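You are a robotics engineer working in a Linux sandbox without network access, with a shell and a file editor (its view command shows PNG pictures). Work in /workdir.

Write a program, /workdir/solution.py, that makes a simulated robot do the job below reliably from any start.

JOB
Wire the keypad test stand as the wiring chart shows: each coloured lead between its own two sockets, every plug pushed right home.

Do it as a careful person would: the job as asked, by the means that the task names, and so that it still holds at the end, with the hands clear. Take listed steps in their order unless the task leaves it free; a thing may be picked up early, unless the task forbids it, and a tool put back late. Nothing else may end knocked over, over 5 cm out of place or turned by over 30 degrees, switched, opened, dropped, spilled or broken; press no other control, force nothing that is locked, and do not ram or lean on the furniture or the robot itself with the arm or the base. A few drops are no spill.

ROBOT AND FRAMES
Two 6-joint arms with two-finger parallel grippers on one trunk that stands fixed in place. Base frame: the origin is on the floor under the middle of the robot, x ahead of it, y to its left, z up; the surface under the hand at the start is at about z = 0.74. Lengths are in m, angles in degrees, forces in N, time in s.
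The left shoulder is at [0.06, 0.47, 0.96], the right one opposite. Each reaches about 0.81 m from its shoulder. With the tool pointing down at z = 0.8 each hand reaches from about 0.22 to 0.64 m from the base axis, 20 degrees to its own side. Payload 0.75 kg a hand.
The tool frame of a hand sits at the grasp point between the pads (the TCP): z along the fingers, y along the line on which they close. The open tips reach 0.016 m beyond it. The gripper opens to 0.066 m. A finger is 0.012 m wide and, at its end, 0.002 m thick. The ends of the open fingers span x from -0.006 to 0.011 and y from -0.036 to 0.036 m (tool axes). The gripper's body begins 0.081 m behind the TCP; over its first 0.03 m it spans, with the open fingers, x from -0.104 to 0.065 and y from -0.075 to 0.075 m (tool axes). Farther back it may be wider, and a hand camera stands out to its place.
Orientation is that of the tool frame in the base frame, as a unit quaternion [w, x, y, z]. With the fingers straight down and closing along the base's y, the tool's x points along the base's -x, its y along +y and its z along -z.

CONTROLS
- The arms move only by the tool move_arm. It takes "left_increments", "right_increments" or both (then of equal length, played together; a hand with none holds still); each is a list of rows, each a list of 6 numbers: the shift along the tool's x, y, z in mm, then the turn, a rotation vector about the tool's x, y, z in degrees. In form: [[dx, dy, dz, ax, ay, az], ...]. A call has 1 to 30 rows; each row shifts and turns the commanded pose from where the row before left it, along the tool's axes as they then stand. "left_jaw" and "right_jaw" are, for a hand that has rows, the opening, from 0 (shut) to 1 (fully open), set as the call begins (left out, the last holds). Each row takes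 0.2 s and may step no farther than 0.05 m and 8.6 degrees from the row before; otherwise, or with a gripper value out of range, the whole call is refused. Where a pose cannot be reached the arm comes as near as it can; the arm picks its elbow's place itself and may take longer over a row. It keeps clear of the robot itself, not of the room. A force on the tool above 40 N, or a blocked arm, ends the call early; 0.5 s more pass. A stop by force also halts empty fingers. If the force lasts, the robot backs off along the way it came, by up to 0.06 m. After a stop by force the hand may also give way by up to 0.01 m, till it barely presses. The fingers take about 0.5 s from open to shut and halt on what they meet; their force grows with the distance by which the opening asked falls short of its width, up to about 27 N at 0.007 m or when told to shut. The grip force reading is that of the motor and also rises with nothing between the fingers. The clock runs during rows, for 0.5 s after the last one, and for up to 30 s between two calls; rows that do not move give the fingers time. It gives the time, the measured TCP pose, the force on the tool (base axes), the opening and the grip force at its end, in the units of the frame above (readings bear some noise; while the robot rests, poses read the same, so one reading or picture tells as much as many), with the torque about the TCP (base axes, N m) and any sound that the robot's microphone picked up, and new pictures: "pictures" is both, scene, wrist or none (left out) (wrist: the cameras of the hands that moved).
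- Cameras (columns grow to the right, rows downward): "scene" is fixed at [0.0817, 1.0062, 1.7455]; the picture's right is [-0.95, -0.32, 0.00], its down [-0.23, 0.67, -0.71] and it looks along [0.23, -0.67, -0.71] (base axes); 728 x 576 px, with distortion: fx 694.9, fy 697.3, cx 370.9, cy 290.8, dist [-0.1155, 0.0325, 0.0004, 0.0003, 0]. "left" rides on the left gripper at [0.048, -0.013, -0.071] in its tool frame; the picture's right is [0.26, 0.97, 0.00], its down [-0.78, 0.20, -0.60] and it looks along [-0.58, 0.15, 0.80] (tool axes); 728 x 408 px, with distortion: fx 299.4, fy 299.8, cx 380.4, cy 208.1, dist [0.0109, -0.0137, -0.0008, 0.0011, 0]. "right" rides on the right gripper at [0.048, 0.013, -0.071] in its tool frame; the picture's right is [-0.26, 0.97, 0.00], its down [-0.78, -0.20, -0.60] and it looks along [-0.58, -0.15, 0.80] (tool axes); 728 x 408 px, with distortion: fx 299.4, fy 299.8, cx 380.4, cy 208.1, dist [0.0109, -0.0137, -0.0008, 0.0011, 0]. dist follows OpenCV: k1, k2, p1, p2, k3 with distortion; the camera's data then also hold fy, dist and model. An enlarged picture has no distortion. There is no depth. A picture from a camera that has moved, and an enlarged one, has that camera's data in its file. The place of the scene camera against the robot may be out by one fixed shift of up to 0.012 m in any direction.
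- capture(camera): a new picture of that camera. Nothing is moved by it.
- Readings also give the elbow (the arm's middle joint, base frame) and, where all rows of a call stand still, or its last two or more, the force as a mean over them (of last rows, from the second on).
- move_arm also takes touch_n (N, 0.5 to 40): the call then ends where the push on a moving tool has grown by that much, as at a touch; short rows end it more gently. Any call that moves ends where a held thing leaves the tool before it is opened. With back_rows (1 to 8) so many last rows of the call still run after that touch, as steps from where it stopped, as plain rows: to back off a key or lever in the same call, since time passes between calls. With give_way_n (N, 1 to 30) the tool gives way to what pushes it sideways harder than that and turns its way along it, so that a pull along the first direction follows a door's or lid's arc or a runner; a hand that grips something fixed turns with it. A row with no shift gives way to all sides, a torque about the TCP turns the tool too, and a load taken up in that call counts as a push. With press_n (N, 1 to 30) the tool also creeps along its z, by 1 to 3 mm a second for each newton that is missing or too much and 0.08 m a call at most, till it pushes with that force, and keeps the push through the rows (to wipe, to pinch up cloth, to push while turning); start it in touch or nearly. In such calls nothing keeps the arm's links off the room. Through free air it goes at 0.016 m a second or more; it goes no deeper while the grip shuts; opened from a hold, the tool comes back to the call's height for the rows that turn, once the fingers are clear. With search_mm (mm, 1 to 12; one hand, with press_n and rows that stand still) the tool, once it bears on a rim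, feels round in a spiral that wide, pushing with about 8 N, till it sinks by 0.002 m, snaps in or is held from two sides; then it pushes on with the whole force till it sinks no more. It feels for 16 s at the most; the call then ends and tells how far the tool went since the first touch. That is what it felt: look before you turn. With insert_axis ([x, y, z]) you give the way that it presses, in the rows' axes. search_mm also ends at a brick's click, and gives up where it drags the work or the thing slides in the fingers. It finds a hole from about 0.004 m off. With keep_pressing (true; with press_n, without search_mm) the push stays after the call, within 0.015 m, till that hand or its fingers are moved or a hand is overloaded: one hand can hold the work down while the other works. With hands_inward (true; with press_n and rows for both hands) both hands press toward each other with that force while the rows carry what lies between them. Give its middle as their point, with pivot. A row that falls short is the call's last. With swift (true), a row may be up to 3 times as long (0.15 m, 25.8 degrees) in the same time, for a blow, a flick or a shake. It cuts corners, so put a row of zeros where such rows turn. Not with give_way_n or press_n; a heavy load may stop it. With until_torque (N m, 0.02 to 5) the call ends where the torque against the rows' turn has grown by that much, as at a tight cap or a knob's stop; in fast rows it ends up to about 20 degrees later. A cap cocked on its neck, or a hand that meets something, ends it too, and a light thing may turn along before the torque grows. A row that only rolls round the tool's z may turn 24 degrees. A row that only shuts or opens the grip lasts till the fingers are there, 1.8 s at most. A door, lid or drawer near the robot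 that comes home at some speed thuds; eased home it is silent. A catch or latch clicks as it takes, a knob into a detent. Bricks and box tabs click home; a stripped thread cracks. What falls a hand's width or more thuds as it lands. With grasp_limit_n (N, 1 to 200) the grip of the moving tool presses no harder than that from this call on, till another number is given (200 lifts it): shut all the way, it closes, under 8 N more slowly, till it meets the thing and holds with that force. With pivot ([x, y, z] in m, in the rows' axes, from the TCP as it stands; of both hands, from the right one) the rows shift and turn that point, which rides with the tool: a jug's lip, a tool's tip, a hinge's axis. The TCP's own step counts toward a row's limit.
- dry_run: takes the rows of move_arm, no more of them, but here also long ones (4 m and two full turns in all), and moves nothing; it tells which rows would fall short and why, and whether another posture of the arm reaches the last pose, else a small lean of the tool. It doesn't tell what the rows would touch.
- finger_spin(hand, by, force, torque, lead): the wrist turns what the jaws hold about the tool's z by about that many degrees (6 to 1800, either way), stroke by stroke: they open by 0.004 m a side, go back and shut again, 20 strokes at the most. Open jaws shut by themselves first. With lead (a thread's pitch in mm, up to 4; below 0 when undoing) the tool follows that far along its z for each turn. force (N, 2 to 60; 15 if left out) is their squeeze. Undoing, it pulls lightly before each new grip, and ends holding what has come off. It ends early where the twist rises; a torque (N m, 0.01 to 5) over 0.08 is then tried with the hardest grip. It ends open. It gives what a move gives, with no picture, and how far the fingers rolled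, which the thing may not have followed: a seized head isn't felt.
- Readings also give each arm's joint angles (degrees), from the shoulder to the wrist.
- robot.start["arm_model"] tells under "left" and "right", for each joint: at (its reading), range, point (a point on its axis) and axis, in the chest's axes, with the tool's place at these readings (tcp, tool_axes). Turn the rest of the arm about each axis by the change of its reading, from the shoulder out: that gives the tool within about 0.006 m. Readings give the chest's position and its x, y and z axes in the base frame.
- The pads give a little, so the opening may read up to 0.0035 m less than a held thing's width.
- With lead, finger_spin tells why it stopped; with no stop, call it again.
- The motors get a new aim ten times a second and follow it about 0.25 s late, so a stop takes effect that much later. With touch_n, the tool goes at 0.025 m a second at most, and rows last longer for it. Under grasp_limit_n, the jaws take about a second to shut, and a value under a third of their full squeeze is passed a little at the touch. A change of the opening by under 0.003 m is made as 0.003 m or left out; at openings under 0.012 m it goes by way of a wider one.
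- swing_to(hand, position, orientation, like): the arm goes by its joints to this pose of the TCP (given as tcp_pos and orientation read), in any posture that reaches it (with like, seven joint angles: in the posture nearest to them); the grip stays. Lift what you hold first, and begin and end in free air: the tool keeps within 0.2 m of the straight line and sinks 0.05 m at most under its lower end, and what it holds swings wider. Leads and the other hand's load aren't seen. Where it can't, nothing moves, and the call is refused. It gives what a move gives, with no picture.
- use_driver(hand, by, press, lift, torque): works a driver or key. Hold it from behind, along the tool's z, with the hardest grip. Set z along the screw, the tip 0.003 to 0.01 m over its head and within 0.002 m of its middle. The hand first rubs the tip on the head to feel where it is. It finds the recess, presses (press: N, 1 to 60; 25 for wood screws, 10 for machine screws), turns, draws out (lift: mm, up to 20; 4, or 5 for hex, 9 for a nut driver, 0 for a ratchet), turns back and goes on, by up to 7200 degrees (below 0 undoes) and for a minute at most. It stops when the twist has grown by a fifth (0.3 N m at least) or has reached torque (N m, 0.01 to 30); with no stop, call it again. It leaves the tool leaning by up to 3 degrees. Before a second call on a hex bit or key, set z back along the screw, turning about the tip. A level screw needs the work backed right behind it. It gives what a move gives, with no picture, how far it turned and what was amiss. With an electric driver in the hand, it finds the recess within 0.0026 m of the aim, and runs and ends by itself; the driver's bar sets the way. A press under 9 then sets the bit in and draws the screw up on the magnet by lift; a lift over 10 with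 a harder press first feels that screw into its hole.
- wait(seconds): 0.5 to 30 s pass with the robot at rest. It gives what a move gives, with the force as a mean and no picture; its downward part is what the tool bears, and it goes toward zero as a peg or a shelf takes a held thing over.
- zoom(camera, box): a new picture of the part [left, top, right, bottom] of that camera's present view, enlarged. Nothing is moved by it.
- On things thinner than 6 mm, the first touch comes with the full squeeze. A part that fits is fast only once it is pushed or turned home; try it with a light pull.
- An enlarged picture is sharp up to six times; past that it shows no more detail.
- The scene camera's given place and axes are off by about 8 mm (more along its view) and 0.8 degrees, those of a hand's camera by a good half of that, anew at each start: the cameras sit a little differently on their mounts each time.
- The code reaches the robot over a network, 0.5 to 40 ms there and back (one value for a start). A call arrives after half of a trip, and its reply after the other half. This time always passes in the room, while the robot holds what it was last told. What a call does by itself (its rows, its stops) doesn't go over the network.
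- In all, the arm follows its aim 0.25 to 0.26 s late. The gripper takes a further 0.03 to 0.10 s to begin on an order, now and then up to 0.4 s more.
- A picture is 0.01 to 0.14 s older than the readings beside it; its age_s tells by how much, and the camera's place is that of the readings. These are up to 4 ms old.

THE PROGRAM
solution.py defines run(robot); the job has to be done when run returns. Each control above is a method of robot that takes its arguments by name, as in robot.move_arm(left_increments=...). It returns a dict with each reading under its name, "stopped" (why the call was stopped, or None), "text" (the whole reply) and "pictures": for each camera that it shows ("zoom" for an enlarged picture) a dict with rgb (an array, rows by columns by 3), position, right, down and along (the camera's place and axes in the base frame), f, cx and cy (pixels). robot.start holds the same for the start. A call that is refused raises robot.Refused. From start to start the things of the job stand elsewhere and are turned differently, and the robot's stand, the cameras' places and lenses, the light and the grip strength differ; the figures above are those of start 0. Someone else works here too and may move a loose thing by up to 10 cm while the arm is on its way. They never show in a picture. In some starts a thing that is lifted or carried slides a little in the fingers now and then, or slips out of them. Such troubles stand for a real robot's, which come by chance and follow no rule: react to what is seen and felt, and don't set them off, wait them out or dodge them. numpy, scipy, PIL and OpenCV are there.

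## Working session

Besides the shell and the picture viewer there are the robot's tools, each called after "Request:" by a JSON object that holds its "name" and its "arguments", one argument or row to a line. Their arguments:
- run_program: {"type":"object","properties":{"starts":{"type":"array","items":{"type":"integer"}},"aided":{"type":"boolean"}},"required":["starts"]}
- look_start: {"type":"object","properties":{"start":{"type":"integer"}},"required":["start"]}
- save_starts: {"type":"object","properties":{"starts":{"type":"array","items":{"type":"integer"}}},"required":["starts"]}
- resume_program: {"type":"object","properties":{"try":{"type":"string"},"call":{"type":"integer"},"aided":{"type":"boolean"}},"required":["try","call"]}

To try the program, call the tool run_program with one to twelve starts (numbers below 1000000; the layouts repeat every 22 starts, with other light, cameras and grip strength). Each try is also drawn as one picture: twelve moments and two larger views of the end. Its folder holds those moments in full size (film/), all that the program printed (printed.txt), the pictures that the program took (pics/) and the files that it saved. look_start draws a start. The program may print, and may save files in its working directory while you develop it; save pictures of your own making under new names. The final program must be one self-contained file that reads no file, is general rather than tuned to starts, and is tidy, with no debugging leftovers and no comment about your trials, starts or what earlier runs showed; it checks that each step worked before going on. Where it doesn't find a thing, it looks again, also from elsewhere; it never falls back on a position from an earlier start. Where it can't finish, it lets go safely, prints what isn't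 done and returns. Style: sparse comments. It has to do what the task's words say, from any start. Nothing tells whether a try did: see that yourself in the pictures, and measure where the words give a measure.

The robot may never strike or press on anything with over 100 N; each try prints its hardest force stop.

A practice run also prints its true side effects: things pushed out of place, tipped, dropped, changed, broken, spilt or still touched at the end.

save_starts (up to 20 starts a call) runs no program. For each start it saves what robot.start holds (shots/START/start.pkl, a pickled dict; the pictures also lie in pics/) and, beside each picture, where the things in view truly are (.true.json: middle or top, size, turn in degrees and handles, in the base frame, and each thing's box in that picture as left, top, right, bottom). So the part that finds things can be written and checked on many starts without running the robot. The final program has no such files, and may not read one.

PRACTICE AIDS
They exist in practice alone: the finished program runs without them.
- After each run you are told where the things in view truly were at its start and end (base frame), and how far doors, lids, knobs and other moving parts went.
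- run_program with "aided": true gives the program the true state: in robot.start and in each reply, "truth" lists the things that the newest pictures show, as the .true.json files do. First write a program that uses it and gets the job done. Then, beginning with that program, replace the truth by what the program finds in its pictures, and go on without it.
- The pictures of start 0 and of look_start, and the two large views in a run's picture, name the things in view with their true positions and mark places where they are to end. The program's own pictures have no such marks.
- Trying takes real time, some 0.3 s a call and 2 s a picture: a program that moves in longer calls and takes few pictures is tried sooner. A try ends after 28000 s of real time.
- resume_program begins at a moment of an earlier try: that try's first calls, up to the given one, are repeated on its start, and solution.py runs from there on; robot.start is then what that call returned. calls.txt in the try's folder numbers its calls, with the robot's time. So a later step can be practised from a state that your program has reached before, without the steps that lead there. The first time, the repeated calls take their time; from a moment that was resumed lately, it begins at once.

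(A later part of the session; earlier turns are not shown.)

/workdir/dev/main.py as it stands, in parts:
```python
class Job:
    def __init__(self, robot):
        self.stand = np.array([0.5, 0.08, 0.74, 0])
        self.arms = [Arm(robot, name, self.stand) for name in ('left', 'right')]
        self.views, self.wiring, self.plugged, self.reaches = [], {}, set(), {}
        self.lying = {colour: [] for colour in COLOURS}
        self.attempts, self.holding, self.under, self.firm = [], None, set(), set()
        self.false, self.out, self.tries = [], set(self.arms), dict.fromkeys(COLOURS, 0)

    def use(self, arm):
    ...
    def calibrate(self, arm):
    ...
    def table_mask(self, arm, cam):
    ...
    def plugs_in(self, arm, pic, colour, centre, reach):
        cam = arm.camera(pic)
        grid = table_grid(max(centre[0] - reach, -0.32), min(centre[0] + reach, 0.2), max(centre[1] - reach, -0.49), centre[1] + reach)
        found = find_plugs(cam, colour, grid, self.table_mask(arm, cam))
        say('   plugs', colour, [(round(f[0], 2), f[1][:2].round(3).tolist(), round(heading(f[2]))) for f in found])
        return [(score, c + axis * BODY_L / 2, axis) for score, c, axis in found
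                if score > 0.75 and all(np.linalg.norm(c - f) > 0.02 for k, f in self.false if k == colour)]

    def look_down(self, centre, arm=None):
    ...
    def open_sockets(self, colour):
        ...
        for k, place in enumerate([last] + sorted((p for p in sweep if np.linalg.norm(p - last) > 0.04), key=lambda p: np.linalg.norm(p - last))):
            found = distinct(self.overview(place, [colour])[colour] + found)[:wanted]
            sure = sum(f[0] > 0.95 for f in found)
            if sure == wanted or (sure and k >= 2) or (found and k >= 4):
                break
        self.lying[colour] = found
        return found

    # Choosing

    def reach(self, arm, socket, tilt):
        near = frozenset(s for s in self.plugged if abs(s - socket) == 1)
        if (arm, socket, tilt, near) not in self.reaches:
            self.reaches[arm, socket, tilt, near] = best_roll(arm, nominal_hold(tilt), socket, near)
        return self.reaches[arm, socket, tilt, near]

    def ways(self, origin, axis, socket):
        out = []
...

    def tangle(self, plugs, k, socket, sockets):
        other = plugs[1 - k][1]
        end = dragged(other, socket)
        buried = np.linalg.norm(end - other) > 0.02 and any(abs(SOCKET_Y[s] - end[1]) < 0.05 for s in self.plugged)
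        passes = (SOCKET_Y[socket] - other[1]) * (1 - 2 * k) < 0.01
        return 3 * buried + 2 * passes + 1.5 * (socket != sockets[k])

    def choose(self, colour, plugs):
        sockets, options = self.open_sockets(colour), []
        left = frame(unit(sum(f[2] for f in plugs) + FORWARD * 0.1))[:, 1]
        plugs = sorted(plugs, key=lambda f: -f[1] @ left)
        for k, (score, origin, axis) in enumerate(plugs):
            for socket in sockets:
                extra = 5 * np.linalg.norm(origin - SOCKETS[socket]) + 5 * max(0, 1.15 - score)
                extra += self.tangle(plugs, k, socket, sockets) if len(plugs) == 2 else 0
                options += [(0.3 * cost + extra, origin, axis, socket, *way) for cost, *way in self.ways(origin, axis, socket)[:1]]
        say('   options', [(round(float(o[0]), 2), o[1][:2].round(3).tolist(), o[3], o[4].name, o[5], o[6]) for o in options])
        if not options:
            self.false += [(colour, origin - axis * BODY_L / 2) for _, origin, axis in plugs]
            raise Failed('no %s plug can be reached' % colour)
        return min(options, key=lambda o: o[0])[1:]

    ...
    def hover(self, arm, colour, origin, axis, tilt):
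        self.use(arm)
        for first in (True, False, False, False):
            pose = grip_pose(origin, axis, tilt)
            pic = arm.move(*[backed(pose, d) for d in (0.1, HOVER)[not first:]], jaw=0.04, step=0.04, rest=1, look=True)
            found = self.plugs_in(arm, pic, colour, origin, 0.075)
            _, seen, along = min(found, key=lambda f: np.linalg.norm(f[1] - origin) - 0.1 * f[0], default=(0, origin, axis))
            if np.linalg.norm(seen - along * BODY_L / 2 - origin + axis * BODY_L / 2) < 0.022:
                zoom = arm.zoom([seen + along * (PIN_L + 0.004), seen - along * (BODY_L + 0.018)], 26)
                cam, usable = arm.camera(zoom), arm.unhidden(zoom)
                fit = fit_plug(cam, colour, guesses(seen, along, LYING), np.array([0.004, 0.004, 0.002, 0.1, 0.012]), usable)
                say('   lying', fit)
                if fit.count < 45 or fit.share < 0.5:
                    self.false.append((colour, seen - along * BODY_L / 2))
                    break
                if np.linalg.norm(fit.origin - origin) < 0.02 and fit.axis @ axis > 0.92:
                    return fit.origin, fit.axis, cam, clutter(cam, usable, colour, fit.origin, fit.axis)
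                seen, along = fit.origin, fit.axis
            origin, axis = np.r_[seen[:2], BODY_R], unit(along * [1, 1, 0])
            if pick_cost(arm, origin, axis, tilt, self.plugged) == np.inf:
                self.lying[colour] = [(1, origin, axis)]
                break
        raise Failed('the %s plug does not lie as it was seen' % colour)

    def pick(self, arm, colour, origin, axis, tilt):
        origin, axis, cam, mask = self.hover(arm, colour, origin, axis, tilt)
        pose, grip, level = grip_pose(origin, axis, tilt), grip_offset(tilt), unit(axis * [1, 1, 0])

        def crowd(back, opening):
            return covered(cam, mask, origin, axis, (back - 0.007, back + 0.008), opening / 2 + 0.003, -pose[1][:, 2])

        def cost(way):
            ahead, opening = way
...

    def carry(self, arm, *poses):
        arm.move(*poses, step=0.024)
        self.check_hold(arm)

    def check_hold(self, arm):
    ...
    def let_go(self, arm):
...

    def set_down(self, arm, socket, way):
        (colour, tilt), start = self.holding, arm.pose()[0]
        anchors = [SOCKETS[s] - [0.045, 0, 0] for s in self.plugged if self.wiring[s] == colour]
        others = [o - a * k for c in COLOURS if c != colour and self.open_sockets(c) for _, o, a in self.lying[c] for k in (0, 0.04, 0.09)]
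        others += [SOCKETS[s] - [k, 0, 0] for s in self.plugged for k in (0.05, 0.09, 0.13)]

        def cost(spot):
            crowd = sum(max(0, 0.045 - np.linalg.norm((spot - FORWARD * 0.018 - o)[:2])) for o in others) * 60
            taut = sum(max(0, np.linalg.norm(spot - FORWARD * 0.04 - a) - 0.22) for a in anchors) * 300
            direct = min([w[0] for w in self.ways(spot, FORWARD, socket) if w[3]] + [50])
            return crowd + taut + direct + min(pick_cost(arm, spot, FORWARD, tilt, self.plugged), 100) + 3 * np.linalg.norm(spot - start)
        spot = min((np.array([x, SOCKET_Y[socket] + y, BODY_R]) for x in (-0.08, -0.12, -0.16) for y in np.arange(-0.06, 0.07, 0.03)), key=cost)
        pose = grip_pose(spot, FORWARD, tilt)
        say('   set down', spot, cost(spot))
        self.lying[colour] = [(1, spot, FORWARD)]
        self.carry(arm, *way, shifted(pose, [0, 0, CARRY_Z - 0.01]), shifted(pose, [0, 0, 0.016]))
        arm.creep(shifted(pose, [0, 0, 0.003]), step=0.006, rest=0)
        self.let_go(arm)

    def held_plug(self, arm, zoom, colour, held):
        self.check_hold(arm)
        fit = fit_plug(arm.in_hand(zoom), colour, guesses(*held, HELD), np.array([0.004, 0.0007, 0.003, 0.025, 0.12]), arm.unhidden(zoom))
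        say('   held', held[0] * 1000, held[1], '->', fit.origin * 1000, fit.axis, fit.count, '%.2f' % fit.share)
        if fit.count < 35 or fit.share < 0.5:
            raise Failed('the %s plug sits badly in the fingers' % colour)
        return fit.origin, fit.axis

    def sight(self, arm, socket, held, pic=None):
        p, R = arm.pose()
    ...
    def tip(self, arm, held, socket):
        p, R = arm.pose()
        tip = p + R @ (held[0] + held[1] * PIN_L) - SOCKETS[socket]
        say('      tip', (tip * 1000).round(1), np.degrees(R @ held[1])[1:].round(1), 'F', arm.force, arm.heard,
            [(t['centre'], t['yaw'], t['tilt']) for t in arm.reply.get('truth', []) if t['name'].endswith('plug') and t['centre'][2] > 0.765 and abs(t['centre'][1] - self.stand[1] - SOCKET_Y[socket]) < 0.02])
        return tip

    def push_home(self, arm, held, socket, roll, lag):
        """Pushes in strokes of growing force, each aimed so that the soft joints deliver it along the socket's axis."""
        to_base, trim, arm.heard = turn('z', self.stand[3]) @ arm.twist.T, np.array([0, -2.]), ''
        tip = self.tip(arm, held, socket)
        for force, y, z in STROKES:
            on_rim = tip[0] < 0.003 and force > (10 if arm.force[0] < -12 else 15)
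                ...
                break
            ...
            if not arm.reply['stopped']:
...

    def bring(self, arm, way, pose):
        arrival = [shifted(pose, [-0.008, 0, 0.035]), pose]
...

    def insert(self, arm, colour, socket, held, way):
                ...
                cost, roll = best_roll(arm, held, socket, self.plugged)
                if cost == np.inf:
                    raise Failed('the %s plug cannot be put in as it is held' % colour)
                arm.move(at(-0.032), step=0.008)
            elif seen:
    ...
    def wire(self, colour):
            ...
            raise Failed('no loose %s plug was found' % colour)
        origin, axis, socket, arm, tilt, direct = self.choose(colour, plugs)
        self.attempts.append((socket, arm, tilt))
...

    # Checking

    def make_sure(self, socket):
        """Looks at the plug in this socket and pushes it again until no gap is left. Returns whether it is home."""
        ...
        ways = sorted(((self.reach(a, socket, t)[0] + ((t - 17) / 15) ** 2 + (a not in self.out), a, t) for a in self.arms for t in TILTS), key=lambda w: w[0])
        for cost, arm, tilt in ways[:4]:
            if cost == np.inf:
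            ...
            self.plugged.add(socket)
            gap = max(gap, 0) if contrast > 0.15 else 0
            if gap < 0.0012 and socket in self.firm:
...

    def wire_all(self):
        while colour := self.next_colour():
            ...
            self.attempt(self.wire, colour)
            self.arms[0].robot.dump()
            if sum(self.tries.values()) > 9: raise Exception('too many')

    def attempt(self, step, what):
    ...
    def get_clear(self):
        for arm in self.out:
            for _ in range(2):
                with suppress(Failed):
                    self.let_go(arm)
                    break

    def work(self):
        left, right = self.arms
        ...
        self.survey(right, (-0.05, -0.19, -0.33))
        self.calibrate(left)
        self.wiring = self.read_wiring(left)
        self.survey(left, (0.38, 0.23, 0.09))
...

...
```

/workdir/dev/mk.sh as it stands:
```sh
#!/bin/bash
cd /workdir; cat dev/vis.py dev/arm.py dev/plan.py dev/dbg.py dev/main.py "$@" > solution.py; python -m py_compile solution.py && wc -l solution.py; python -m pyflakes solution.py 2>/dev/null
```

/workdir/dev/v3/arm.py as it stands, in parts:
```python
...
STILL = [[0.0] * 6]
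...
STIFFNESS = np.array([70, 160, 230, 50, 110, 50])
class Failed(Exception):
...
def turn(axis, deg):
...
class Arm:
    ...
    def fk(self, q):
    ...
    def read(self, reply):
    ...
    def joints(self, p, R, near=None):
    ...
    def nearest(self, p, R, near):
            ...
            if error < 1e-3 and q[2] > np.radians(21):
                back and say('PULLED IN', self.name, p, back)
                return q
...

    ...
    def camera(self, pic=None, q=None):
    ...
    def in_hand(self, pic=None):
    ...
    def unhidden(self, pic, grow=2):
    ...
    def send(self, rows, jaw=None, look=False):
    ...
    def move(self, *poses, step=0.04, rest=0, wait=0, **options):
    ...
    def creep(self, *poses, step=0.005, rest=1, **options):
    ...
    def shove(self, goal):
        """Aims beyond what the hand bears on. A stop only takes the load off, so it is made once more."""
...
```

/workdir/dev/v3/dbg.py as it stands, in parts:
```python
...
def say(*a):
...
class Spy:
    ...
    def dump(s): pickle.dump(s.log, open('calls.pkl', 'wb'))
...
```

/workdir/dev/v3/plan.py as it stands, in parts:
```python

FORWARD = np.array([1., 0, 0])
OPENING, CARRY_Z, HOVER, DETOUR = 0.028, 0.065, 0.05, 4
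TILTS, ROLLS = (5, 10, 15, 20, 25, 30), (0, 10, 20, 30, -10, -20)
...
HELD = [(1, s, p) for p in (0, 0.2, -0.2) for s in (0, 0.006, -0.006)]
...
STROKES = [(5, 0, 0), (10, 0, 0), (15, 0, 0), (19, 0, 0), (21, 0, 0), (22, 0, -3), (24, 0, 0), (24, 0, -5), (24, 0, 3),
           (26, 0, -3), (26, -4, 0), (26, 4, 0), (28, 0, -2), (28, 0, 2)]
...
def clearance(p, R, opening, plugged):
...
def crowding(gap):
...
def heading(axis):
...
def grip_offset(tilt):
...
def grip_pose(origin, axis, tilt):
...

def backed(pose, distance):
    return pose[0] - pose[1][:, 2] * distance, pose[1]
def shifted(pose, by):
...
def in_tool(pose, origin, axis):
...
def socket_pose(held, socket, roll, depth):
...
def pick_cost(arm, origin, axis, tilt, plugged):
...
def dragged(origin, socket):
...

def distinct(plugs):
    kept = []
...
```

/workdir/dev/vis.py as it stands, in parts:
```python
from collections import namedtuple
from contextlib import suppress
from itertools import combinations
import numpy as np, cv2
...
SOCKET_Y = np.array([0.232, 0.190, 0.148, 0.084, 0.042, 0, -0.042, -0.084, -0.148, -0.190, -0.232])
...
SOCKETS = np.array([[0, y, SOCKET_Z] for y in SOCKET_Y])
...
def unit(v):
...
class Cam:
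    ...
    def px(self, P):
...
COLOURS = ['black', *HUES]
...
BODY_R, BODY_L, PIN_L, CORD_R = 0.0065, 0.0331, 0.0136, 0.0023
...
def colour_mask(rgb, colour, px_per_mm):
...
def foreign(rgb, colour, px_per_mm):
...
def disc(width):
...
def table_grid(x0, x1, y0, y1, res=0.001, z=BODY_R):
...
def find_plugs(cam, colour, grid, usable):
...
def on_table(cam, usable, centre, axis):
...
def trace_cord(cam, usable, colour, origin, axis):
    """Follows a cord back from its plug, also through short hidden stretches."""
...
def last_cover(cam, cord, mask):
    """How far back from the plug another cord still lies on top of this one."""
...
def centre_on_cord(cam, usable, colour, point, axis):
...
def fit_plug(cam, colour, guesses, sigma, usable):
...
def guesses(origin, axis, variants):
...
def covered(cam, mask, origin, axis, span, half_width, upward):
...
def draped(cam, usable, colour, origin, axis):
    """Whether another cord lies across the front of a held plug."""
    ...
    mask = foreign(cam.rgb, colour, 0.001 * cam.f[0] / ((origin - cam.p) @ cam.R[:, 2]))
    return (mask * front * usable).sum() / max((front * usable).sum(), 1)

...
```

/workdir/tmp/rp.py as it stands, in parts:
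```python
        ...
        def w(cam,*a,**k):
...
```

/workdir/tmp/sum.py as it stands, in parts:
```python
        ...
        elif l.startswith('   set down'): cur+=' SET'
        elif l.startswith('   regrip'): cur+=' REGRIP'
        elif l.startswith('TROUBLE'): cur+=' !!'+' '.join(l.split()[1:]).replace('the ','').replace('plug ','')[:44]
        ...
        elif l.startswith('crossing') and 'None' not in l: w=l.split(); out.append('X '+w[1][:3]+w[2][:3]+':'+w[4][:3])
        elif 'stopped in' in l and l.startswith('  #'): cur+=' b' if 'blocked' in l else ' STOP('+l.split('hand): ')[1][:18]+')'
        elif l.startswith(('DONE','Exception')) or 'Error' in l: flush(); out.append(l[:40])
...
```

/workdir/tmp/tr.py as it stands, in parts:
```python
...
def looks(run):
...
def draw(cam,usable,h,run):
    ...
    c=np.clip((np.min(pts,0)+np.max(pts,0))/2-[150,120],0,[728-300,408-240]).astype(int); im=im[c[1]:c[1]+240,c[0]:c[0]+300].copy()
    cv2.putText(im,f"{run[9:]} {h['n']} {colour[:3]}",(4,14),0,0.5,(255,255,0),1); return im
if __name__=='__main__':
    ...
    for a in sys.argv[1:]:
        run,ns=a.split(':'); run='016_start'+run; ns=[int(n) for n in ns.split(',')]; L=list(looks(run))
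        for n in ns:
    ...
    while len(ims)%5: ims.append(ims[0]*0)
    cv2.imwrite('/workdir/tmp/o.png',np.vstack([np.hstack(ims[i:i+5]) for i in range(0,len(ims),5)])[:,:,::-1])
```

```bash
cd /workdir && python - <<'E'
def sub(s,a,b):
    assert s.count(a)==1,(s.count(a),a)
    return s.replace(a,b)
s=open('dev/vis.py').read()
s=sub(s,"    return (mask * front * usable).sum() / max((front * usable).sum(), 1)","    return (mask * front * usable).sum() > 0.1 * (front * usable).sum()")
open('dev/vis.py','w').write(s)

s=open('dev/arm.py').read()
s=sub(s,"back and say('PULLED IN', self.name, p, back)","back and say('PULLED IN', self.name, p, back)")
open('dev/arm.py','w').write(s)

s=open('dev/plan.py').read()
s=sub(s,"FORWARD = np.array([1., 0, 0])\nOPENING, CARRY_Z, HOVER, DETOUR = 0.028, 0.065, 0.05, 4","FORWARD, UP = np.array([1., 0, 0]), np.array([0, 0, 1.])\nOPENING, CARRY_Z, HOVER, DETOUR = 0.028, 0.065, 0.05, 4")
s=sub(s,"def backed(pose, distance):",'''def pinch(point, axis, tilt):
    """The plug that would be gripped in the same pose as the cord at this point."""
    return np.r_[point[:2], BODY_R] + axis * grip_offset(tilt), axis, tilt

def backed(pose, distance):''')
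s=sub(s,"def distinct(plugs):",'''def trail(stretch, targets, plug):
    """Where a plug gets to when its cord is drawn to each of the targets, and whether it scrapes the stand."""
    scrapes = 0
    for part in np.linspace(0, 1, 20):
        hand = stretch.point + (targets - stretch.point) * part
        plug = hand + unit(plug - hand) * np.minimum(np.linalg.norm(plug - hand, axis=1, keepdims=True), stretch.back)
        scrapes += (plug[:, 0] > -0.005) & (abs(plug[:, 1]) < 0.262)
    return plug, scrapes / 20

def distinct(plugs):''')
open('dev/plan.py','w').write(s)

s=open('dev/main.py').read()
s=sub(s,"        self.false, self.out, self.tries = [], set(self.arms), dict.fromkeys(COLOURS, 0)\n",
"        self.false, self.out, self.tries, self.tows, self.caught = [], set(self.arms), Counter(), Counter(), set()\n")
s=sub(s,"""        cam = arm.camera(pic)
        grid = table_grid(max(centre[0] - reach, -0.32), min(centre[0] + reach, 0.2), max(centre[1] - reach, -0.49), centre[1] + reach)
        found = find_plugs(cam, colour, grid, self.table_mask(arm, cam))
""","""        cam = arm.camera(pic)
        usable = self.table_mask(arm, cam)
        grid = table_grid(max(centre[0] - reach, -0.32), min(centre[0] + reach, 0.2), max(centre[1] - reach, -0.49), centre[1] + reach)
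        found = [f for f in find_plugs(cam, colour, grid, usable) if -0.44 < f[1][1] < 0.5 and on_table(cam, usable, *f[1:])]
""")
s=sub(s,"""    # Choosing
""",'''    def follow(self, colour, origin, axis):
        arm, pic = self.look_down(origin - axis * 0.075)
        _, origin, axis = min(self.plugs_in(arm, pic, colour, origin, 0.06), key=lambda f: np.linalg.norm(f[1] - origin), default=(0, origin, axis))
        cam = arm.camera(pic)
        usable = self.table_mask(arm, cam)
        return origin, trace_cord(cam, usable, colour, origin, axis), cam, foreign(cam.rgb, colour, 1.1) * usable

    def pinned(self, colour, origin, axis, socket):
        """Whether the cord runs under a finished lead that it would drag along to this socket."""
        ys = origin[1] - axis[1] * np.array([0, 0.14])
        for other in COLOURS:
            ends = SOCKET_Y[[s for s in self.plugged if self.wiring[s] == other]]
            if len(ends) == 2 and abs(ends - SOCKET_Y[socket]).min() > 0.1 and ys.min() < ends.max() + 0.04 and ys.max() > ends.min() - 0.04:
                _, cord, cam, _ = self.follow(colour, origin, axis)
                mask = cv2.morphologyEx((colour_mask(cam.rgb, other, 0.4) > 0.9).astype(np.uint8), cv2.MORPH_OPEN, disc(2))
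                say('   pinned?', other, last_cover(cam, cord, mask))
                if last_cover(cam, cord, mask) > BODY_L + 0.012:
                    return True
        return False

    # Choosing
''')
s=sub(s,"""        if not options:
            self.false += [(colour, origin - axis * BODY_L / 2) for _, origin, axis in plugs]
            raise Failed('no %s plug can be reached' % colour)
""","")
s=sub(s,"    def tangle(self,",'''    def stranded(self, colour, plugs):
        """The plug that no hand can take, or that its mate would drag against the stand's corner."""
        for _, origin, axis in sorted(plugs, key=lambda f: abs(f[1][1])):
            beside = len(plugs) == 2 and origin[0] > 0 and abs(origin[1]) < 0.33
            if beside or not self.ways(origin, axis, self.open_sockets(colour)[0]):
                return origin, axis
        return None

    def anchors(self, colour):
        return [SOCKETS[s] - FORWARD * 0.045 for s in self.plugged if self.wiring[s] == colour]

    def pinches(self, cord, cam, others):
        cover = last_cover(cam, cord, others)
        for stretch in cord[3:28:2]:
            if stretch.shown and stretch.point[0] > -0.24:
                way = 1 if stretch.axis[0] > -0.2 else -1
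                crowd = covered(cam, others, stretch.point, stretch.axis, (-0.008, 0.009), 0.015, UP)
                for arm, tilt in product(self.arms, (8, 20)):
                    cost = 0.5 * pick_cost(arm, *pinch(stretch.point, way * stretch.axis, tilt), self.plugged) + 0.02 * tilt + 0.3 * (arm not in self.out)
                    if cost < np.inf:
                        yield cost + 15 * crowd + 10 * stretch.back + 3 * (stretch.back < cover + 0.015), stretch, way, arm, tilt

    def tow_plans(self, colour, origin, cord, cam, others):
        angles, need = np.radians(np.arange(60, 301, 15)), max(0.05, last_cover(cam, cord, others) + 0.02)
        pulls = np.vstack([np.stack([np.cos(angles), np.sin(angles), 0 * angles], 1) * far for far in (0.05, 0.08, 0.11, 0.14, 0.18, 0.22)])
        for first, stretch, way, arm, tilt in sorted(self.pinches(cord, cam, others), key=lambda p: p[0])[:4]:
            targets, plans = stretch.point + pulls, []
            for target, end, scrapes in zip(targets, *trail(stretch, targets, origin * [1, 1, 0] + UP * CORD_R)):
                if -0.25 < target[0] < -0.08 and all(np.linalg.norm(target - a) < 0.3 - stretch.back for a in self.anchors(colour)):
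                    axis = unit(end - target)
                    cost = (8 * covered(cam, others, end, axis, (-0.01, 0.04), 0.02, UP) + 40 * max(0, need - np.linalg.norm(end - origin)) + 6 * scrapes
                            + 40 * max(0, end[0] + 0.06) + (heading(axis) / 70) ** 2 + 3 * np.linalg.norm(target - stretch.point))
                    plans.append((first + cost, target, end + UP * (BODY_R - CORD_R), axis))
            for cost, target, end, axis in sorted(plans, key=lambda p: p[0])[:8]:
                after = min([w[0] for w in self.ways(end, axis, self.open_sockets(colour)[0])] + [12])
                cost += 0.3 * after + 0.3 * pick_cost(arm, *pinch(target, way * axis, tilt), self.plugged)
                if cost < np.inf:
                    yield cost, arm, stretch.point, way * stretch.axis, tilt, grip_pose(*pinch(target, way * axis, tilt)), (1, end, axis)

    def tangle(self,''')
a=s.index("    def pick(self, arm"); b=s.index("    def carry(self, arm")
s=s[:a]+'''    def entry(self, origin, axis, tilt, cam, mask):
        """Where along the plug, and how wide open, the fingers come down beside it without taking in another cord."""
        pose, grip = grip_pose(origin, axis, tilt), grip_offset(tilt)

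        def crowd(back, opening):
            return covered(cam, mask, origin, axis, (back - 0.007, back + 0.008), opening / 2 + 0.003, -pose[1][:, 2])

        def cost(way):
            ahead, opening = way
            room = min(clearance(*backed(shifted(pose, axis * ahead), d), opening, self.plugged) for d in (0, 0.016))
            return (crowd(grip - ahead, opening) + 0.2 * crowd(grip, opening) + 0.03 * crowding(room + 0.003)
                    + max(3.5 * ahead, -5 * ahead) + (OPENING - opening) * 8)
        ahead, opening = min(product(np.arange(-4, 6) * 0.007, (OPENING, 0.021)), key=cost)
        say('   pick', origin.round(4), axis.round(3), 'ahead %.3f' % ahead, opening, 'crowd %.2f -> %.2f' % (crowd(grip, OPENING), crowd(grip - ahead, opening)))
        return ahead, opening, crowd(grip - ahead, opening) > 0.14

    def grip(self, arm, pose, opening, entry=None):
        if entry:
            arm.creep(backed(entry, 0.035), backed(entry, 0.016), jaw=opening, step=0.012, rest=0)
            arm.creep(backed(entry, 0.0015), backed(pose, 0.0015), step=0.006, rest=0)
        else:
            arm.creep(backed(pose, 0.016), jaw=opening, step=0.012, rest=0)
        arm.creep(backed(pose, -0.0007), step=0.006, rest=0)
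        if (arm.pose()[0] - pose[0])[2] > 0.001 and arm.force[2] < 4:
            arm.creep(backed(pose, -0.001), rest=0)
        arm.send(STILL, jaw=0)
        say('   closed', arm.opening, arm.reply[arm.name + '_grasp_force'], (arm.pose()[0] - pose[0]) * 1000)

    def pick(self, arm, colour, origin, axis, tilt, may_tow):
        """Returns how the plug is held and the way up from the table, or nothing where it had better be towed first."""
        origin, axis, cam, mask = self.hover(arm, colour, origin, axis, tilt)
        pose, level = grip_pose(origin, axis, tilt), unit(axis * [1, 1, 0])
        ahead, opening, crowded = self.entry(origin, axis, tilt, cam, mask)
        if (crowded and may_tow) or clearance(*pose, 0.022, self.plugged) < -0.001:
            return self.tow(colour, origin, level), None
        self.grip(arm, pose, opening, shifted(pose, level * ahead) if ahead else None)
        if not 0.009 < arm.opening < 0.0142:
            raise Failed('the %s plug was missed' % colour)
        here, self.holding = arm.pose(), (colour, tilt)
        under = covered(cam, mask, origin, axis, (-PIN_L, grip_offset(tilt)), BODY_R, -pose[1][:, 2]) > 0.1 and ahead <= 0
        way = [here, shifted(here, UP * 0.005 - level * 0.03 if under else [-0.008, 0, 0.014])]
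        way.append(shifted(way[-1], [-0.008, 0, CARRY_Z - 0.02]))
        if way[-1][0][0] > -0.075:
            way.append((np.r_[-0.085, way[-1][0][1:]], here[1]))
        origin, axis = in_tool(here, origin, axis)
        return (origin * [1, 0, 1], unit(axis * [1, 0, 1])), way

    def tow(self, colour, origin, axis):
        """Draws a plug into the open by its cord."""
        self.caught.discard(colour)
        self.tows[colour] += 1
        self.tries[colour] += self.tows[colour] > 2
        origin, *view = self.follow(colour, origin, axis)
        plan = min(self.tow_plans(colour, origin, *view), key=lambda p: p[0], default=None)
        say('   TOW', origin.round(3), 'cover', last_cover(view[1], view[0], view[2]), 'call', self.arms[0].robot.n, plan and (round(plan[0], 2), plan[1].name, plan[2].round(3), round(heading(plan[3])), plan[4], plan[5][0].round(3), plan[6][1].round(3), round(heading(plan[6][2]))))
        if not plan:
            self.false.append((colour, origin - axis * BODY_L / 2))
            raise Failed('the %s cord cannot be taken' % colour)
        _, arm, point, along, tilt, end, plug = plan
        pic = self.use(arm).move(*[backed(grip_pose(*pinch(point, along, tilt)), d) for d in (0.1, HOVER)], jaw=0.04, rest=1, look=True)
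        point = centre_on_cord(arm.camera(pic), arm.unhidden(pic), colour, point, along)
        if point is None:
            raise Failed('the %s cord does not lie as it was seen' % colour)
        self.grip(arm, grip_pose(*pinch(point, along, tilt)), 0.018)
        if arm.opening > 0.007:
            raise Failed('the %s cord was missed' % colour)
        self.lying[colour] = [plug] + [f for f in self.lying[colour] if np.linalg.norm(f[1] - origin) > 0.03][:1]
        arm.move(shifted(arm.pose(), UP * 0.04), shifted(end, UP * 0.04), step=0.02)
        self.lower(arm, end)

'''+s[b:]
a=s.index("    def set_down(self"); b=s.index("    def held_plug(")
s=s[:a]+'''    def lower(self, arm, pose):
        arm.move(shifted(pose, UP * 0.016), step=0.02)
        arm.creep(shifted(pose, UP * 0.003), step=0.006, rest=0)
        self.let_go(arm)

    def put_back(self, arm, way):
        """Goes back the way it came, which also undoes a loop that was caught on the way."""
        p, R = arm.pose()
        clear = [(p - FORWARD * 0.015, R), (np.r_[p[0] - 0.03, p[1], max(p[2], CARRY_Z + 0.02)], R)] if p[0] > -0.07 and abs(p[1]) < 0.26 else []
        self.carry(arm, *clear, *way[:1:-1])
        self.lower(arm, way[0])

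    def set_down(self, arm, socket, way):
        (colour, tilt), start = self.holding, arm.pose()[0]
        others = [o - a * k for c in COLOURS if c != colour and self.open_sockets(c) for _, o, a in self.lying[c] for k in (0, 0.04, 0.09)]
        others += [SOCKETS[s] - FORWARD * k for s in self.plugged for k in (0.05, 0.09, 0.13)]

        def cost(spot):
            crowd = sum(max(0, 0.045 - np.linalg.norm((spot - FORWARD * 0.018 - o)[:2])) for o in others) * 60
            taut = sum(max(0, np.linalg.norm(spot - FORWARD * 0.04 - a) - 0.22) for a in self.anchors(colour)) * 300
            direct = min([w[0] for w in self.ways(spot, FORWARD, socket) if w[3]] + [20 + 30 * abs(spot[1] - SOCKET_Y[socket])])
            return crowd + taut + direct + min(pick_cost(arm, spot, FORWARD, tilt, self.plugged), 100) + 3 * np.linalg.norm(spot - start)
        low, high = sorted((start[1], SOCKET_Y[socket]))
        spot = min((np.array([x, y, BODY_R]) for x in (-0.08, -0.12, -0.16) for y in np.arange(low - 0.06, high + 0.07, 0.03)), key=cost)
        pose = grip_pose(spot, FORWARD, tilt)
        say('   set down', spot, cost(spot))
        self.carry(arm, *way, shifted(pose, UP * (CARRY_Z - 0.01)))
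        self.lying[colour] = [(1, spot, FORWARD)]
        self.lower(arm, pose)

'''+s[b:]
s=sub(s,"""        fit = fit_plug(arm.in_hand(zoom), colour, guesses(*held, HELD), np.array([0.004, 0.0007, 0.003, 0.025, 0.12]), arm.unhidden(zoom))
""","""        cam, usable = arm.in_hand(zoom), arm.unhidden(zoom)
        fit = fit_plug(cam, colour, guesses(*held, HELD), np.array([0.004, 0.0007, 0.003, 0.025, 0.12]), usable)
""")
s=sub(s,"""            raise Failed('the %s plug sits badly in the fingers' % colour)
""","""            raise Failed('the %s plug sits badly in the fingers' % colour)
        if draped(cam, usable, colour, fit.origin, fit.axis):
            raise Failed('another cord hangs on the %s plug' % colour)
""")
s=sub(s,"arm.force, arm.heard,\n            [(t['centre'], t['yaw'], t['tilt']) for t in arm.reply.get('truth', []) if t['name'].endswith('plug') and t['centre'][2] > 0.765 and","arm.force, arm.heard, [(t['centre'], t['yaw'], t['tilt']) for t in arm.reply.get('truth', []) if t['name'].endswith('plug') and t['centre'][2] > 0.765 and t['centre'][0] > self.stand[0] - 0.05 and")
a=s.index("    def push_home(self"); b=s.index("    def bring(")
s=s[:a]+'''    def stroke(self, arm, held, pose, lag, force, aside, twist=0):
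        """Aims so far beyond the pose that the soft joints deliver this force along the socket's axis."""
        to_base, q = turn('z', self.stand[3]) @ arm.twist.T, arm.joints(*pose, arm.q)[0]
        _, R, J = arm.fk(q + arm.offset)
        wrench = np.r_[to_base @ np.r_[force, aside], np.cross(R @ held[0], to_base @ FORWARD * force) + UP * twist]
        arm.shove(q + lag + J.T @ wrench / STIFFNESS)

    def push_home(self, arm, held, socket, roll, lag, strokes=STROKES):
        """Pushes harder and harder until the plug snaps in, and then once more."""
        trim, arm.heard = np.array([0, -2.]), ''
        tip = self.tip(arm, held, socket)
        for force, y, z in strokes:
            snapped, on_rim = 'snap' in arm.heard, tip[0] < 0.003 and force > (10 if arm.force[0] < -12 else 15)
            if on_rim or tip[0] > PIN_L + 0.005 or abs(tip[1:]).max() > 0.006:
                break
            aside = np.clip(-1500 * tip[1:], -3, 3) + [y, z]
            self.stroke(arm, held, socket_pose(held, socket, roll, min(tip[0], PIN_L) + 0.002), lag, force, aside + trim, -0.09 * y)
            say('   push', force, y, z, 't', arm.reply['t'], trim)
            if not arm.reply['stopped']:
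                trim = np.clip(trim + 0.6 * (arm.force[1:] + aside - [1.5 * arm.side, 0]), -8, 8)
            tip = self.tip(arm, held, socket)
            if snapped:
                break
        depth = min(tip[0], PIN_L)
        self.stroke(arm, held, socket_pose(held, socket, roll, depth), lag, 0, [0, 0])
        say('   rest', self.tip(arm, held, socket))
        if 'snap' in arm.heard and depth > 0.006:
            self.firm.add(socket)
        return depth

    def pull_out(self, arm, held, socket, roll, lag, tilt):
        arm.heard = ''
        for force in (8, 14, 19, 23, 26):
            self.stroke(arm, held, socket_pose(held, socket, roll, 0.006), lag, -force, [0, 0])
            say('   PULL OUT', force)
            if self.tip(arm, held, socket)[0] < 0:
                self.check_hold(arm)
                self.plugged.discard(socket)
                self.holding = self.wiring[socket], tilt
                clear = socket_pose(held, socket, roll, -0.045)
                self.set_down(arm, socket, [clear, shifted(clear, UP * 0.03)])
                return self.caught.add(self.wiring[socket])
        self.stroke(arm, held, socket_pose(held, socket, roll, PIN_L), lag, 0, [0, 0])
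        self.let_go(arm)

'''+s[b:]
a=s.index("        origin, axis, socket, arm, tilt, direct = self.choose"); b=s.index("    # Checking")
s=s[:a]+'''        if plug := self.stranded(colour, plugs):
            return self.tow(colour, *plug)
        origin, axis, socket, arm, tilt, direct = self.choose(colour, plugs)
        may_tow = self.tows[colour] < 2 or (self.tows[colour] + self.tries[colour]) % 3 > 0
        if may_tow and (colour in self.caught or self.pinned(colour, origin, axis, socket)):
            return self.tow(colour, origin, axis)
        held, way = self.pick(arm, colour, origin, axis, tilt, may_tow)
        if not held:
            return
        self.attempts.append((socket, arm, tilt))
        self.lying[colour] = [(score, dragged(o, socket), a) for score, o, a in plugs if o is not origin]
        self.false = []
        try:
            if not direct:
                self.tries[colour] += 1
                return self.set_down(arm, socket, way[1:])
            self.insert(arm, colour, socket, held, way[1:])
        except Failed:
            say('PUT BACK')
            if self.holding:
                self.caught.add(colour)
                self.lying[colour] = plugs
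                self.put_back(arm, way)
            raise
        self.tows[colour] = 0
        if socket not in self.firm:
            self.make_sure(socket)

'''+s[b:]
a=s.index("        for cost, arm, tilt in ways[:4]:"); b=s.index("            if cost == np.inf:\n                break\n            held, roll")
s=s[:a]+"        pushes = 0\n        for cost, arm, tilt in ways[:5]:\n"+s[b:]
a=s.index("            gap = max(gap, 0) if contrast"); b=s.index("    def wire_all(")
s=s[:a]+'''            gap, sharp = max(gap, 0) if contrast > 0.15 else 0, contrast > 0.15 and fit.share > 0.8
            if socket in self.firm and gap < (0.0007 if sharp else 0.003):
                return True
            arm.shift = SOCKETS[socket] - FORWARD * gap - fit.origin
            pose = socket_pose(held, socket, roll, PIN_L - gap)
            arm.creep(backed(pose, 0.016), jaw=0.024, step=0.012, rest=0)
            arm.creep(pose, step=0.006, rest=0)
            lag = arm.aim - arm.q
            arm.send(STILL, jaw=0)
            say('   regrip', arm.opening)
            if 0.009 < arm.opening < 0.0142:
                if pushes >= 2 and socket not in self.firm and gap > 0.0013:
                    self.tries[colour] += 1
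                    return self.pull_out(arm, held, socket, roll, lag, tilt)
                light = socket in self.firm and not pushes and gap < 0.002
                self.firm.discard(socket)
                self.push_home(arm, held, socket, roll, lag, STROKES[1:5] if light else STROKES)
                if gap < (0.002 if light else 0.0013) and contrast > 0.15:
                    self.firm.add(socket)
                pushes += 1
            self.let_go(arm)
        return False

'''+s[b:]
s=sub(s,"""            if pick_cost(arm, origin, axis, tilt, self.plugged) == np.inf:
                self.lying[colour] = [(1, origin, axis)]
""","""            if pick_cost(arm, origin, axis, tilt, self.plugged) == np.inf:
                self.lying[colour] = [(1, origin, axis)]
                if not self.ways(origin, axis, self.open_sockets(colour)[0]):
                    self.caught.add(colour)
""")
s=sub(s,"""        for arm in self.out:
            for _ in range(2):
""","""        for arm in self.out:
            p, R = arm.pose()
            if self.holding and p[0] < -0.06:
                with suppress(Failed):
                    arm.move((np.r_[p[:2], 0.03], R), step=0.01)
            for _ in range(2):
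""")
s=sub(s,"            self.arms[0].robot.dump()\n            if sum(self.tries.values()) > 9: raise Exception('too many')\n","            say(self.arms[0].robot.dump() or '')\n            if sum(self.tries.values()) > 11: say(1 / 0)\n")
s=sub(s,"        self.calibrate(left)\n","        self.calibrate(left)\n")
open('dev/main.py','w').write(s)
s=open('dev/vis.py').read()
s=sub(s,"from collections import namedtuple","from collections import Counter, namedtuple")
s=sub(s,"from itertools import combinations","from itertools import combinations, product")
open('dev/vis.py','w').write(s)
E
bash dev/mk.sh
cat > tmp/t6.py <<'E'
from tr import *
import time
ims=[]
for a in sys.argv[1:]:
    run,ns=a.split(':'); run='016_start'+run; L=list(looks(run))
    for n in map(int,ns.split(',')):
        h,cam,us,job=next(x for x in L if x[0]['n']>=n); job.plugged=h['plugged']; job.stand[:]=h['stand']; us=us
        job.wiring={1:'black',5:'black',0:'red',3:'red',2:'green',4:'green',7:'yellow',8:'yellow',6:'blue',9:'blue'}; colour=h['args'][0]
        plugs=[(sc,c+ax*BODY_L/2,ax) for sc,c,ax in h['res'] if sc>0.85][:2]; st=job.stranded(colour,plugs); o,ax=st or plugs[0][1:]
        cord=trace_cord(cam,us,colour,o,ax); others=foreign(cam.rgb,colour,1.1)*us; t=time.time()
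        plan=min(job.tow_plans(colour,o,cord,cam,others),key=lambda p:p[0],default=None)
        print(run[9:],h['n'],'stranded' if st else '','cover %.3f'%last_cover(cam,cord,others),'%.1fs'%(time.time()-t),plan and (round(plan[0],2),plan[1].name,plan[2][:2].round(3),plan[4],plan[5][0][:2].round(3),plan[6][1][:2].round(3),round(heading(plan[6][2]))))
        im=np.pad(cam.rgb,((150,0),(0,0),(0,0))); P=lambda p:tuple(int(v) for v in cam.px(p)+[0,150])
        if plan:
            cv2.arrowedLine(im,P(plan[2]),P(plan[5][0]*[1,1,0]),(255,0,255),2,tipLength=0.1); cv2.line(im,P(plan[6][1]),P(plan[6][1]-plan[6][2]*BODY_L),(0,255,255),5)
        c=np.clip(np.array(P(o))-[185,290],0,[728-370,558-350]); im=im[c[1]:c[1]+350,c[0]:c[0]+370].copy()
        cv2.putText(im,f"{run[9:]} {h['n']} {colour[:3]}",(4,14),0,0.5,(255,255,0),1); ims.append(im)
while len(ims)%4: ims.append(ims[0]*0)
cv2.imwrite('/workdir/tmp/o.png',np.vstack([np.hstack(ims[i:i+4]) for i in range(0,len(ims),4)])[:,:,::-1])
E
cd tmp; python t6.py 32:191,205 39:185 28:146,201 30:186 33:212 24:74 3:144 34:249 26:187 37:228
```

```text
1482 solution.py
32 192  cover 0.128 2.5s (np.float64(5.1), 'right', array([-0.1 , -0.11]), 8, array([-0.227,  0.017]), array([-0.189, -0.02 ]), -44)
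32 205  cover 0.000 3.0s (np.float64(2.34), 'left', array([-0.18 , -0.032]), 8, array([-0.249,  0.008]), array([-0.19, -0.05]), -44)
39 185 stranded cover 0.000 3.8s (np.float64(2.2), 'left', array([-0.013,  0.29 ]), 8, array([-0.119,  0.261]), array([-0.068,  0.276]), 16)
28 146  cover 0.000 3.4s (np.float64(2.02), 'left', array([-0.206,  0.106]), 20, array([-0.229,  0.026]), array([-0.159,  0.092]), 43)
28 201 stranded cover 0.000 3.5s (np.float64(2.13), 'left', array([-0.049,  0.206]), 20, array([-0.187,  0.169]), array([-0.116,  0.196]), 21)
30 186  cover 0.043 2.7s (np.float64(3.62), 'left', array([-0.175,  0.115]), 20, array([-0.206,  0.007]), array([-0.081,  0.061]), 23)
33 213  cover 0.000 2.6s (np.float64(1.44), 'left', array([-0.154,  0.088]), 20, array([-0.237,  0.087]), array([-0.161,  0.091]), 3)
24 74 stranded cover 0.000 3.8s (np.float64(2.32), 'right', array([-0.021, -0.263]), 20, array([-0.197, -0.215]), array([-0.085, -0.246]), -15)
3 144  cover 0.138 3.7s (np.float64(5.65), 'left', array([-0.171, -0.055]), 8, array([-0.124,  0.119]), array([-0.086, -0.039]), -76)
34 249  cover 0.000 2.2s (np.float64(1.25), 'left', array([-0.124, -0.022]), 20, array([-0.207, -0.021]), array([-0.152, -0.035]), -14)
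26 187  cover 0.000 3.8s (np.float64(1.15), 'left', array([-0.126,  0.06 ]), 8, array([-0.176,  0.06 ]), array([-0.123,  0.064]), 4)
37 228  cover 0.000 3.4s (np.float64(1.65), 'left', array([-0.19 , -0.085]), 8, array([-0.233, -0.06 ]), array([-0.193, -0.095]), -41)
```

View /workdir/tmp/o.png

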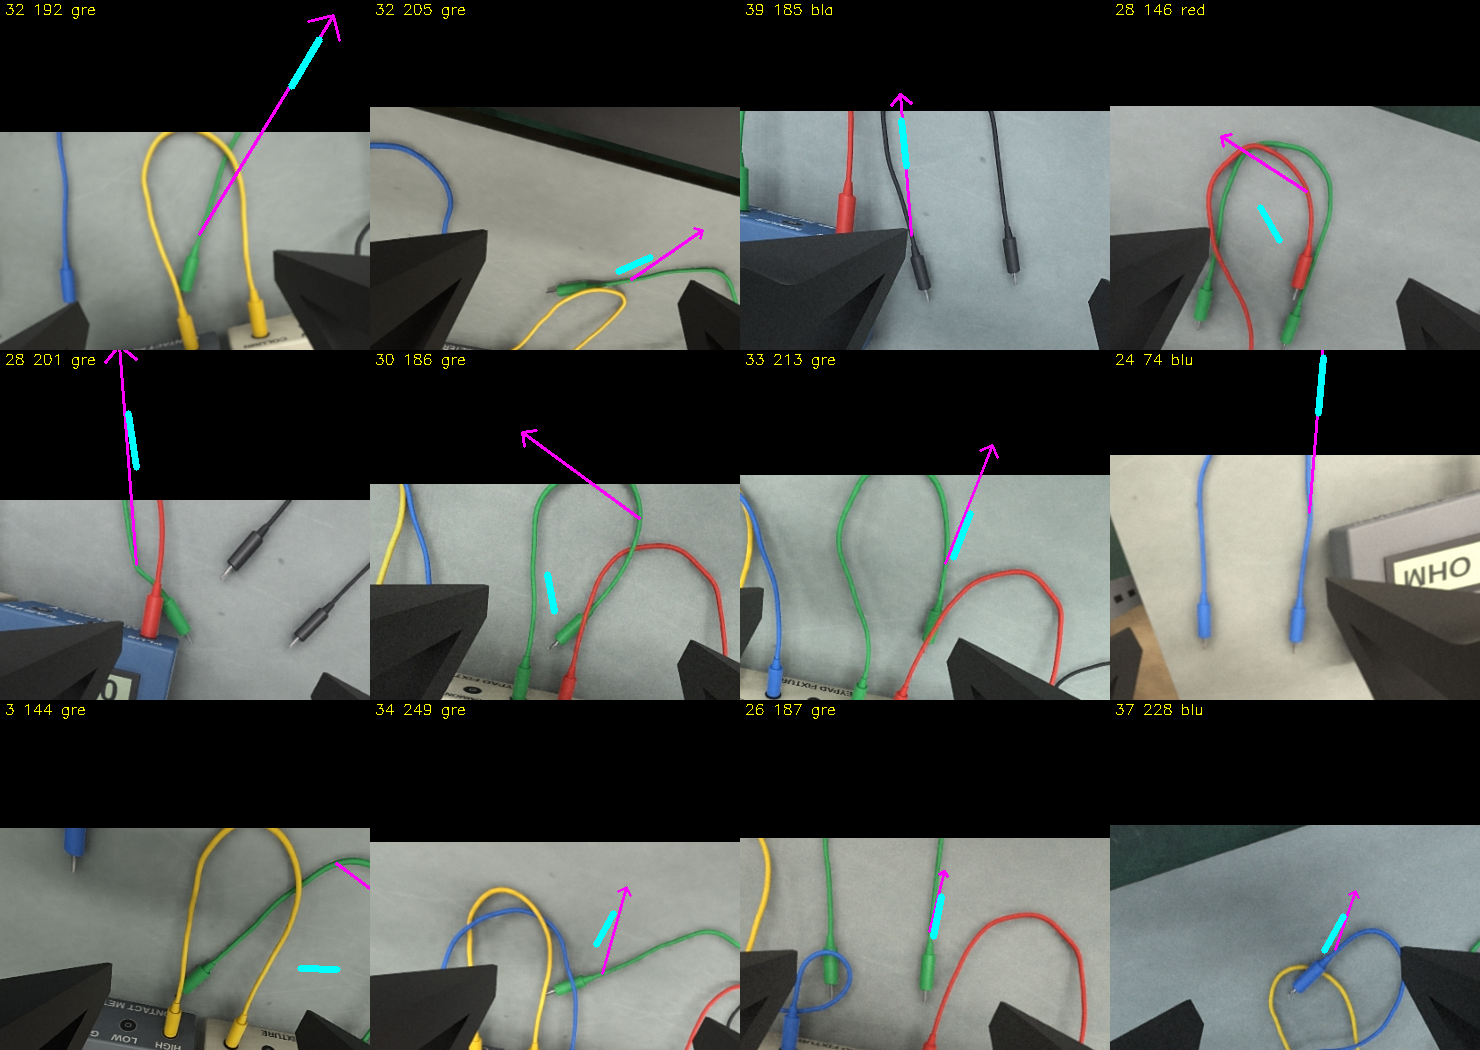

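```bash
cd /workdir && python - <<'E'
def sub(s,a,b):
    assert s.count(a)==1,(s.count(a),a)
    return s.replace(a,b)
s=open('dev/main.py').read()
s=sub(s,"""    def pinches(self, cord, cam, others):
        cover = last_cover(cam, cord, others)
""","""    def pinches(self, cord, cam, others, cover):
""")
s=sub(s,"3 * (stretch.back < cover + 0.015)","6 * (stretch.back < cover + 0.015)")
s=sub(s,"""angles, need = np.radians(np.arange(60, 301, 15)), max(0.05, last_cover(cam, cord, others) + 0.02)""","""angles, cover = np.radians(np.arange(60, 301, 15)), last_cover(cam, cord, others)""")
s=sub(s,"self.pinches(cord, cam, others), key","self.pinches(cord, cam, others, cover), key")
s=sub(s,"targets, plans = stretch.point + pulls, []","targets, need, plans = stretch.point + pulls, max(0.05, (cover + 0.02) * (stretch.back > cover)), []")
open('dev/main.py','w').write(s)
s=open('tmp/sum.py').read()
s=s.replace("elif l.startswith('   regrip')","elif l.startswith('   TOW'): cur+=' TOW'\n        elif l.startswith(('PUT BACK','   PULL OUT')): cur+=' '+l.strip()[:8].replace(' ','')\n        elif l.startswith('   regrip')")
s=s.replace("cur+=' b' if 'blocked' in l else","cur+=('' if cur.endswith(' b') else ' b') if 'blocked' in l else")
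open('tmp/sum.py','w').write(s)
E
bash dev/mk.sh; mkdir -p dev/v4; cp dev/{vis,arm,plan,dbg,main}.py dev/v4/
```

```text
1481 solution.py
```

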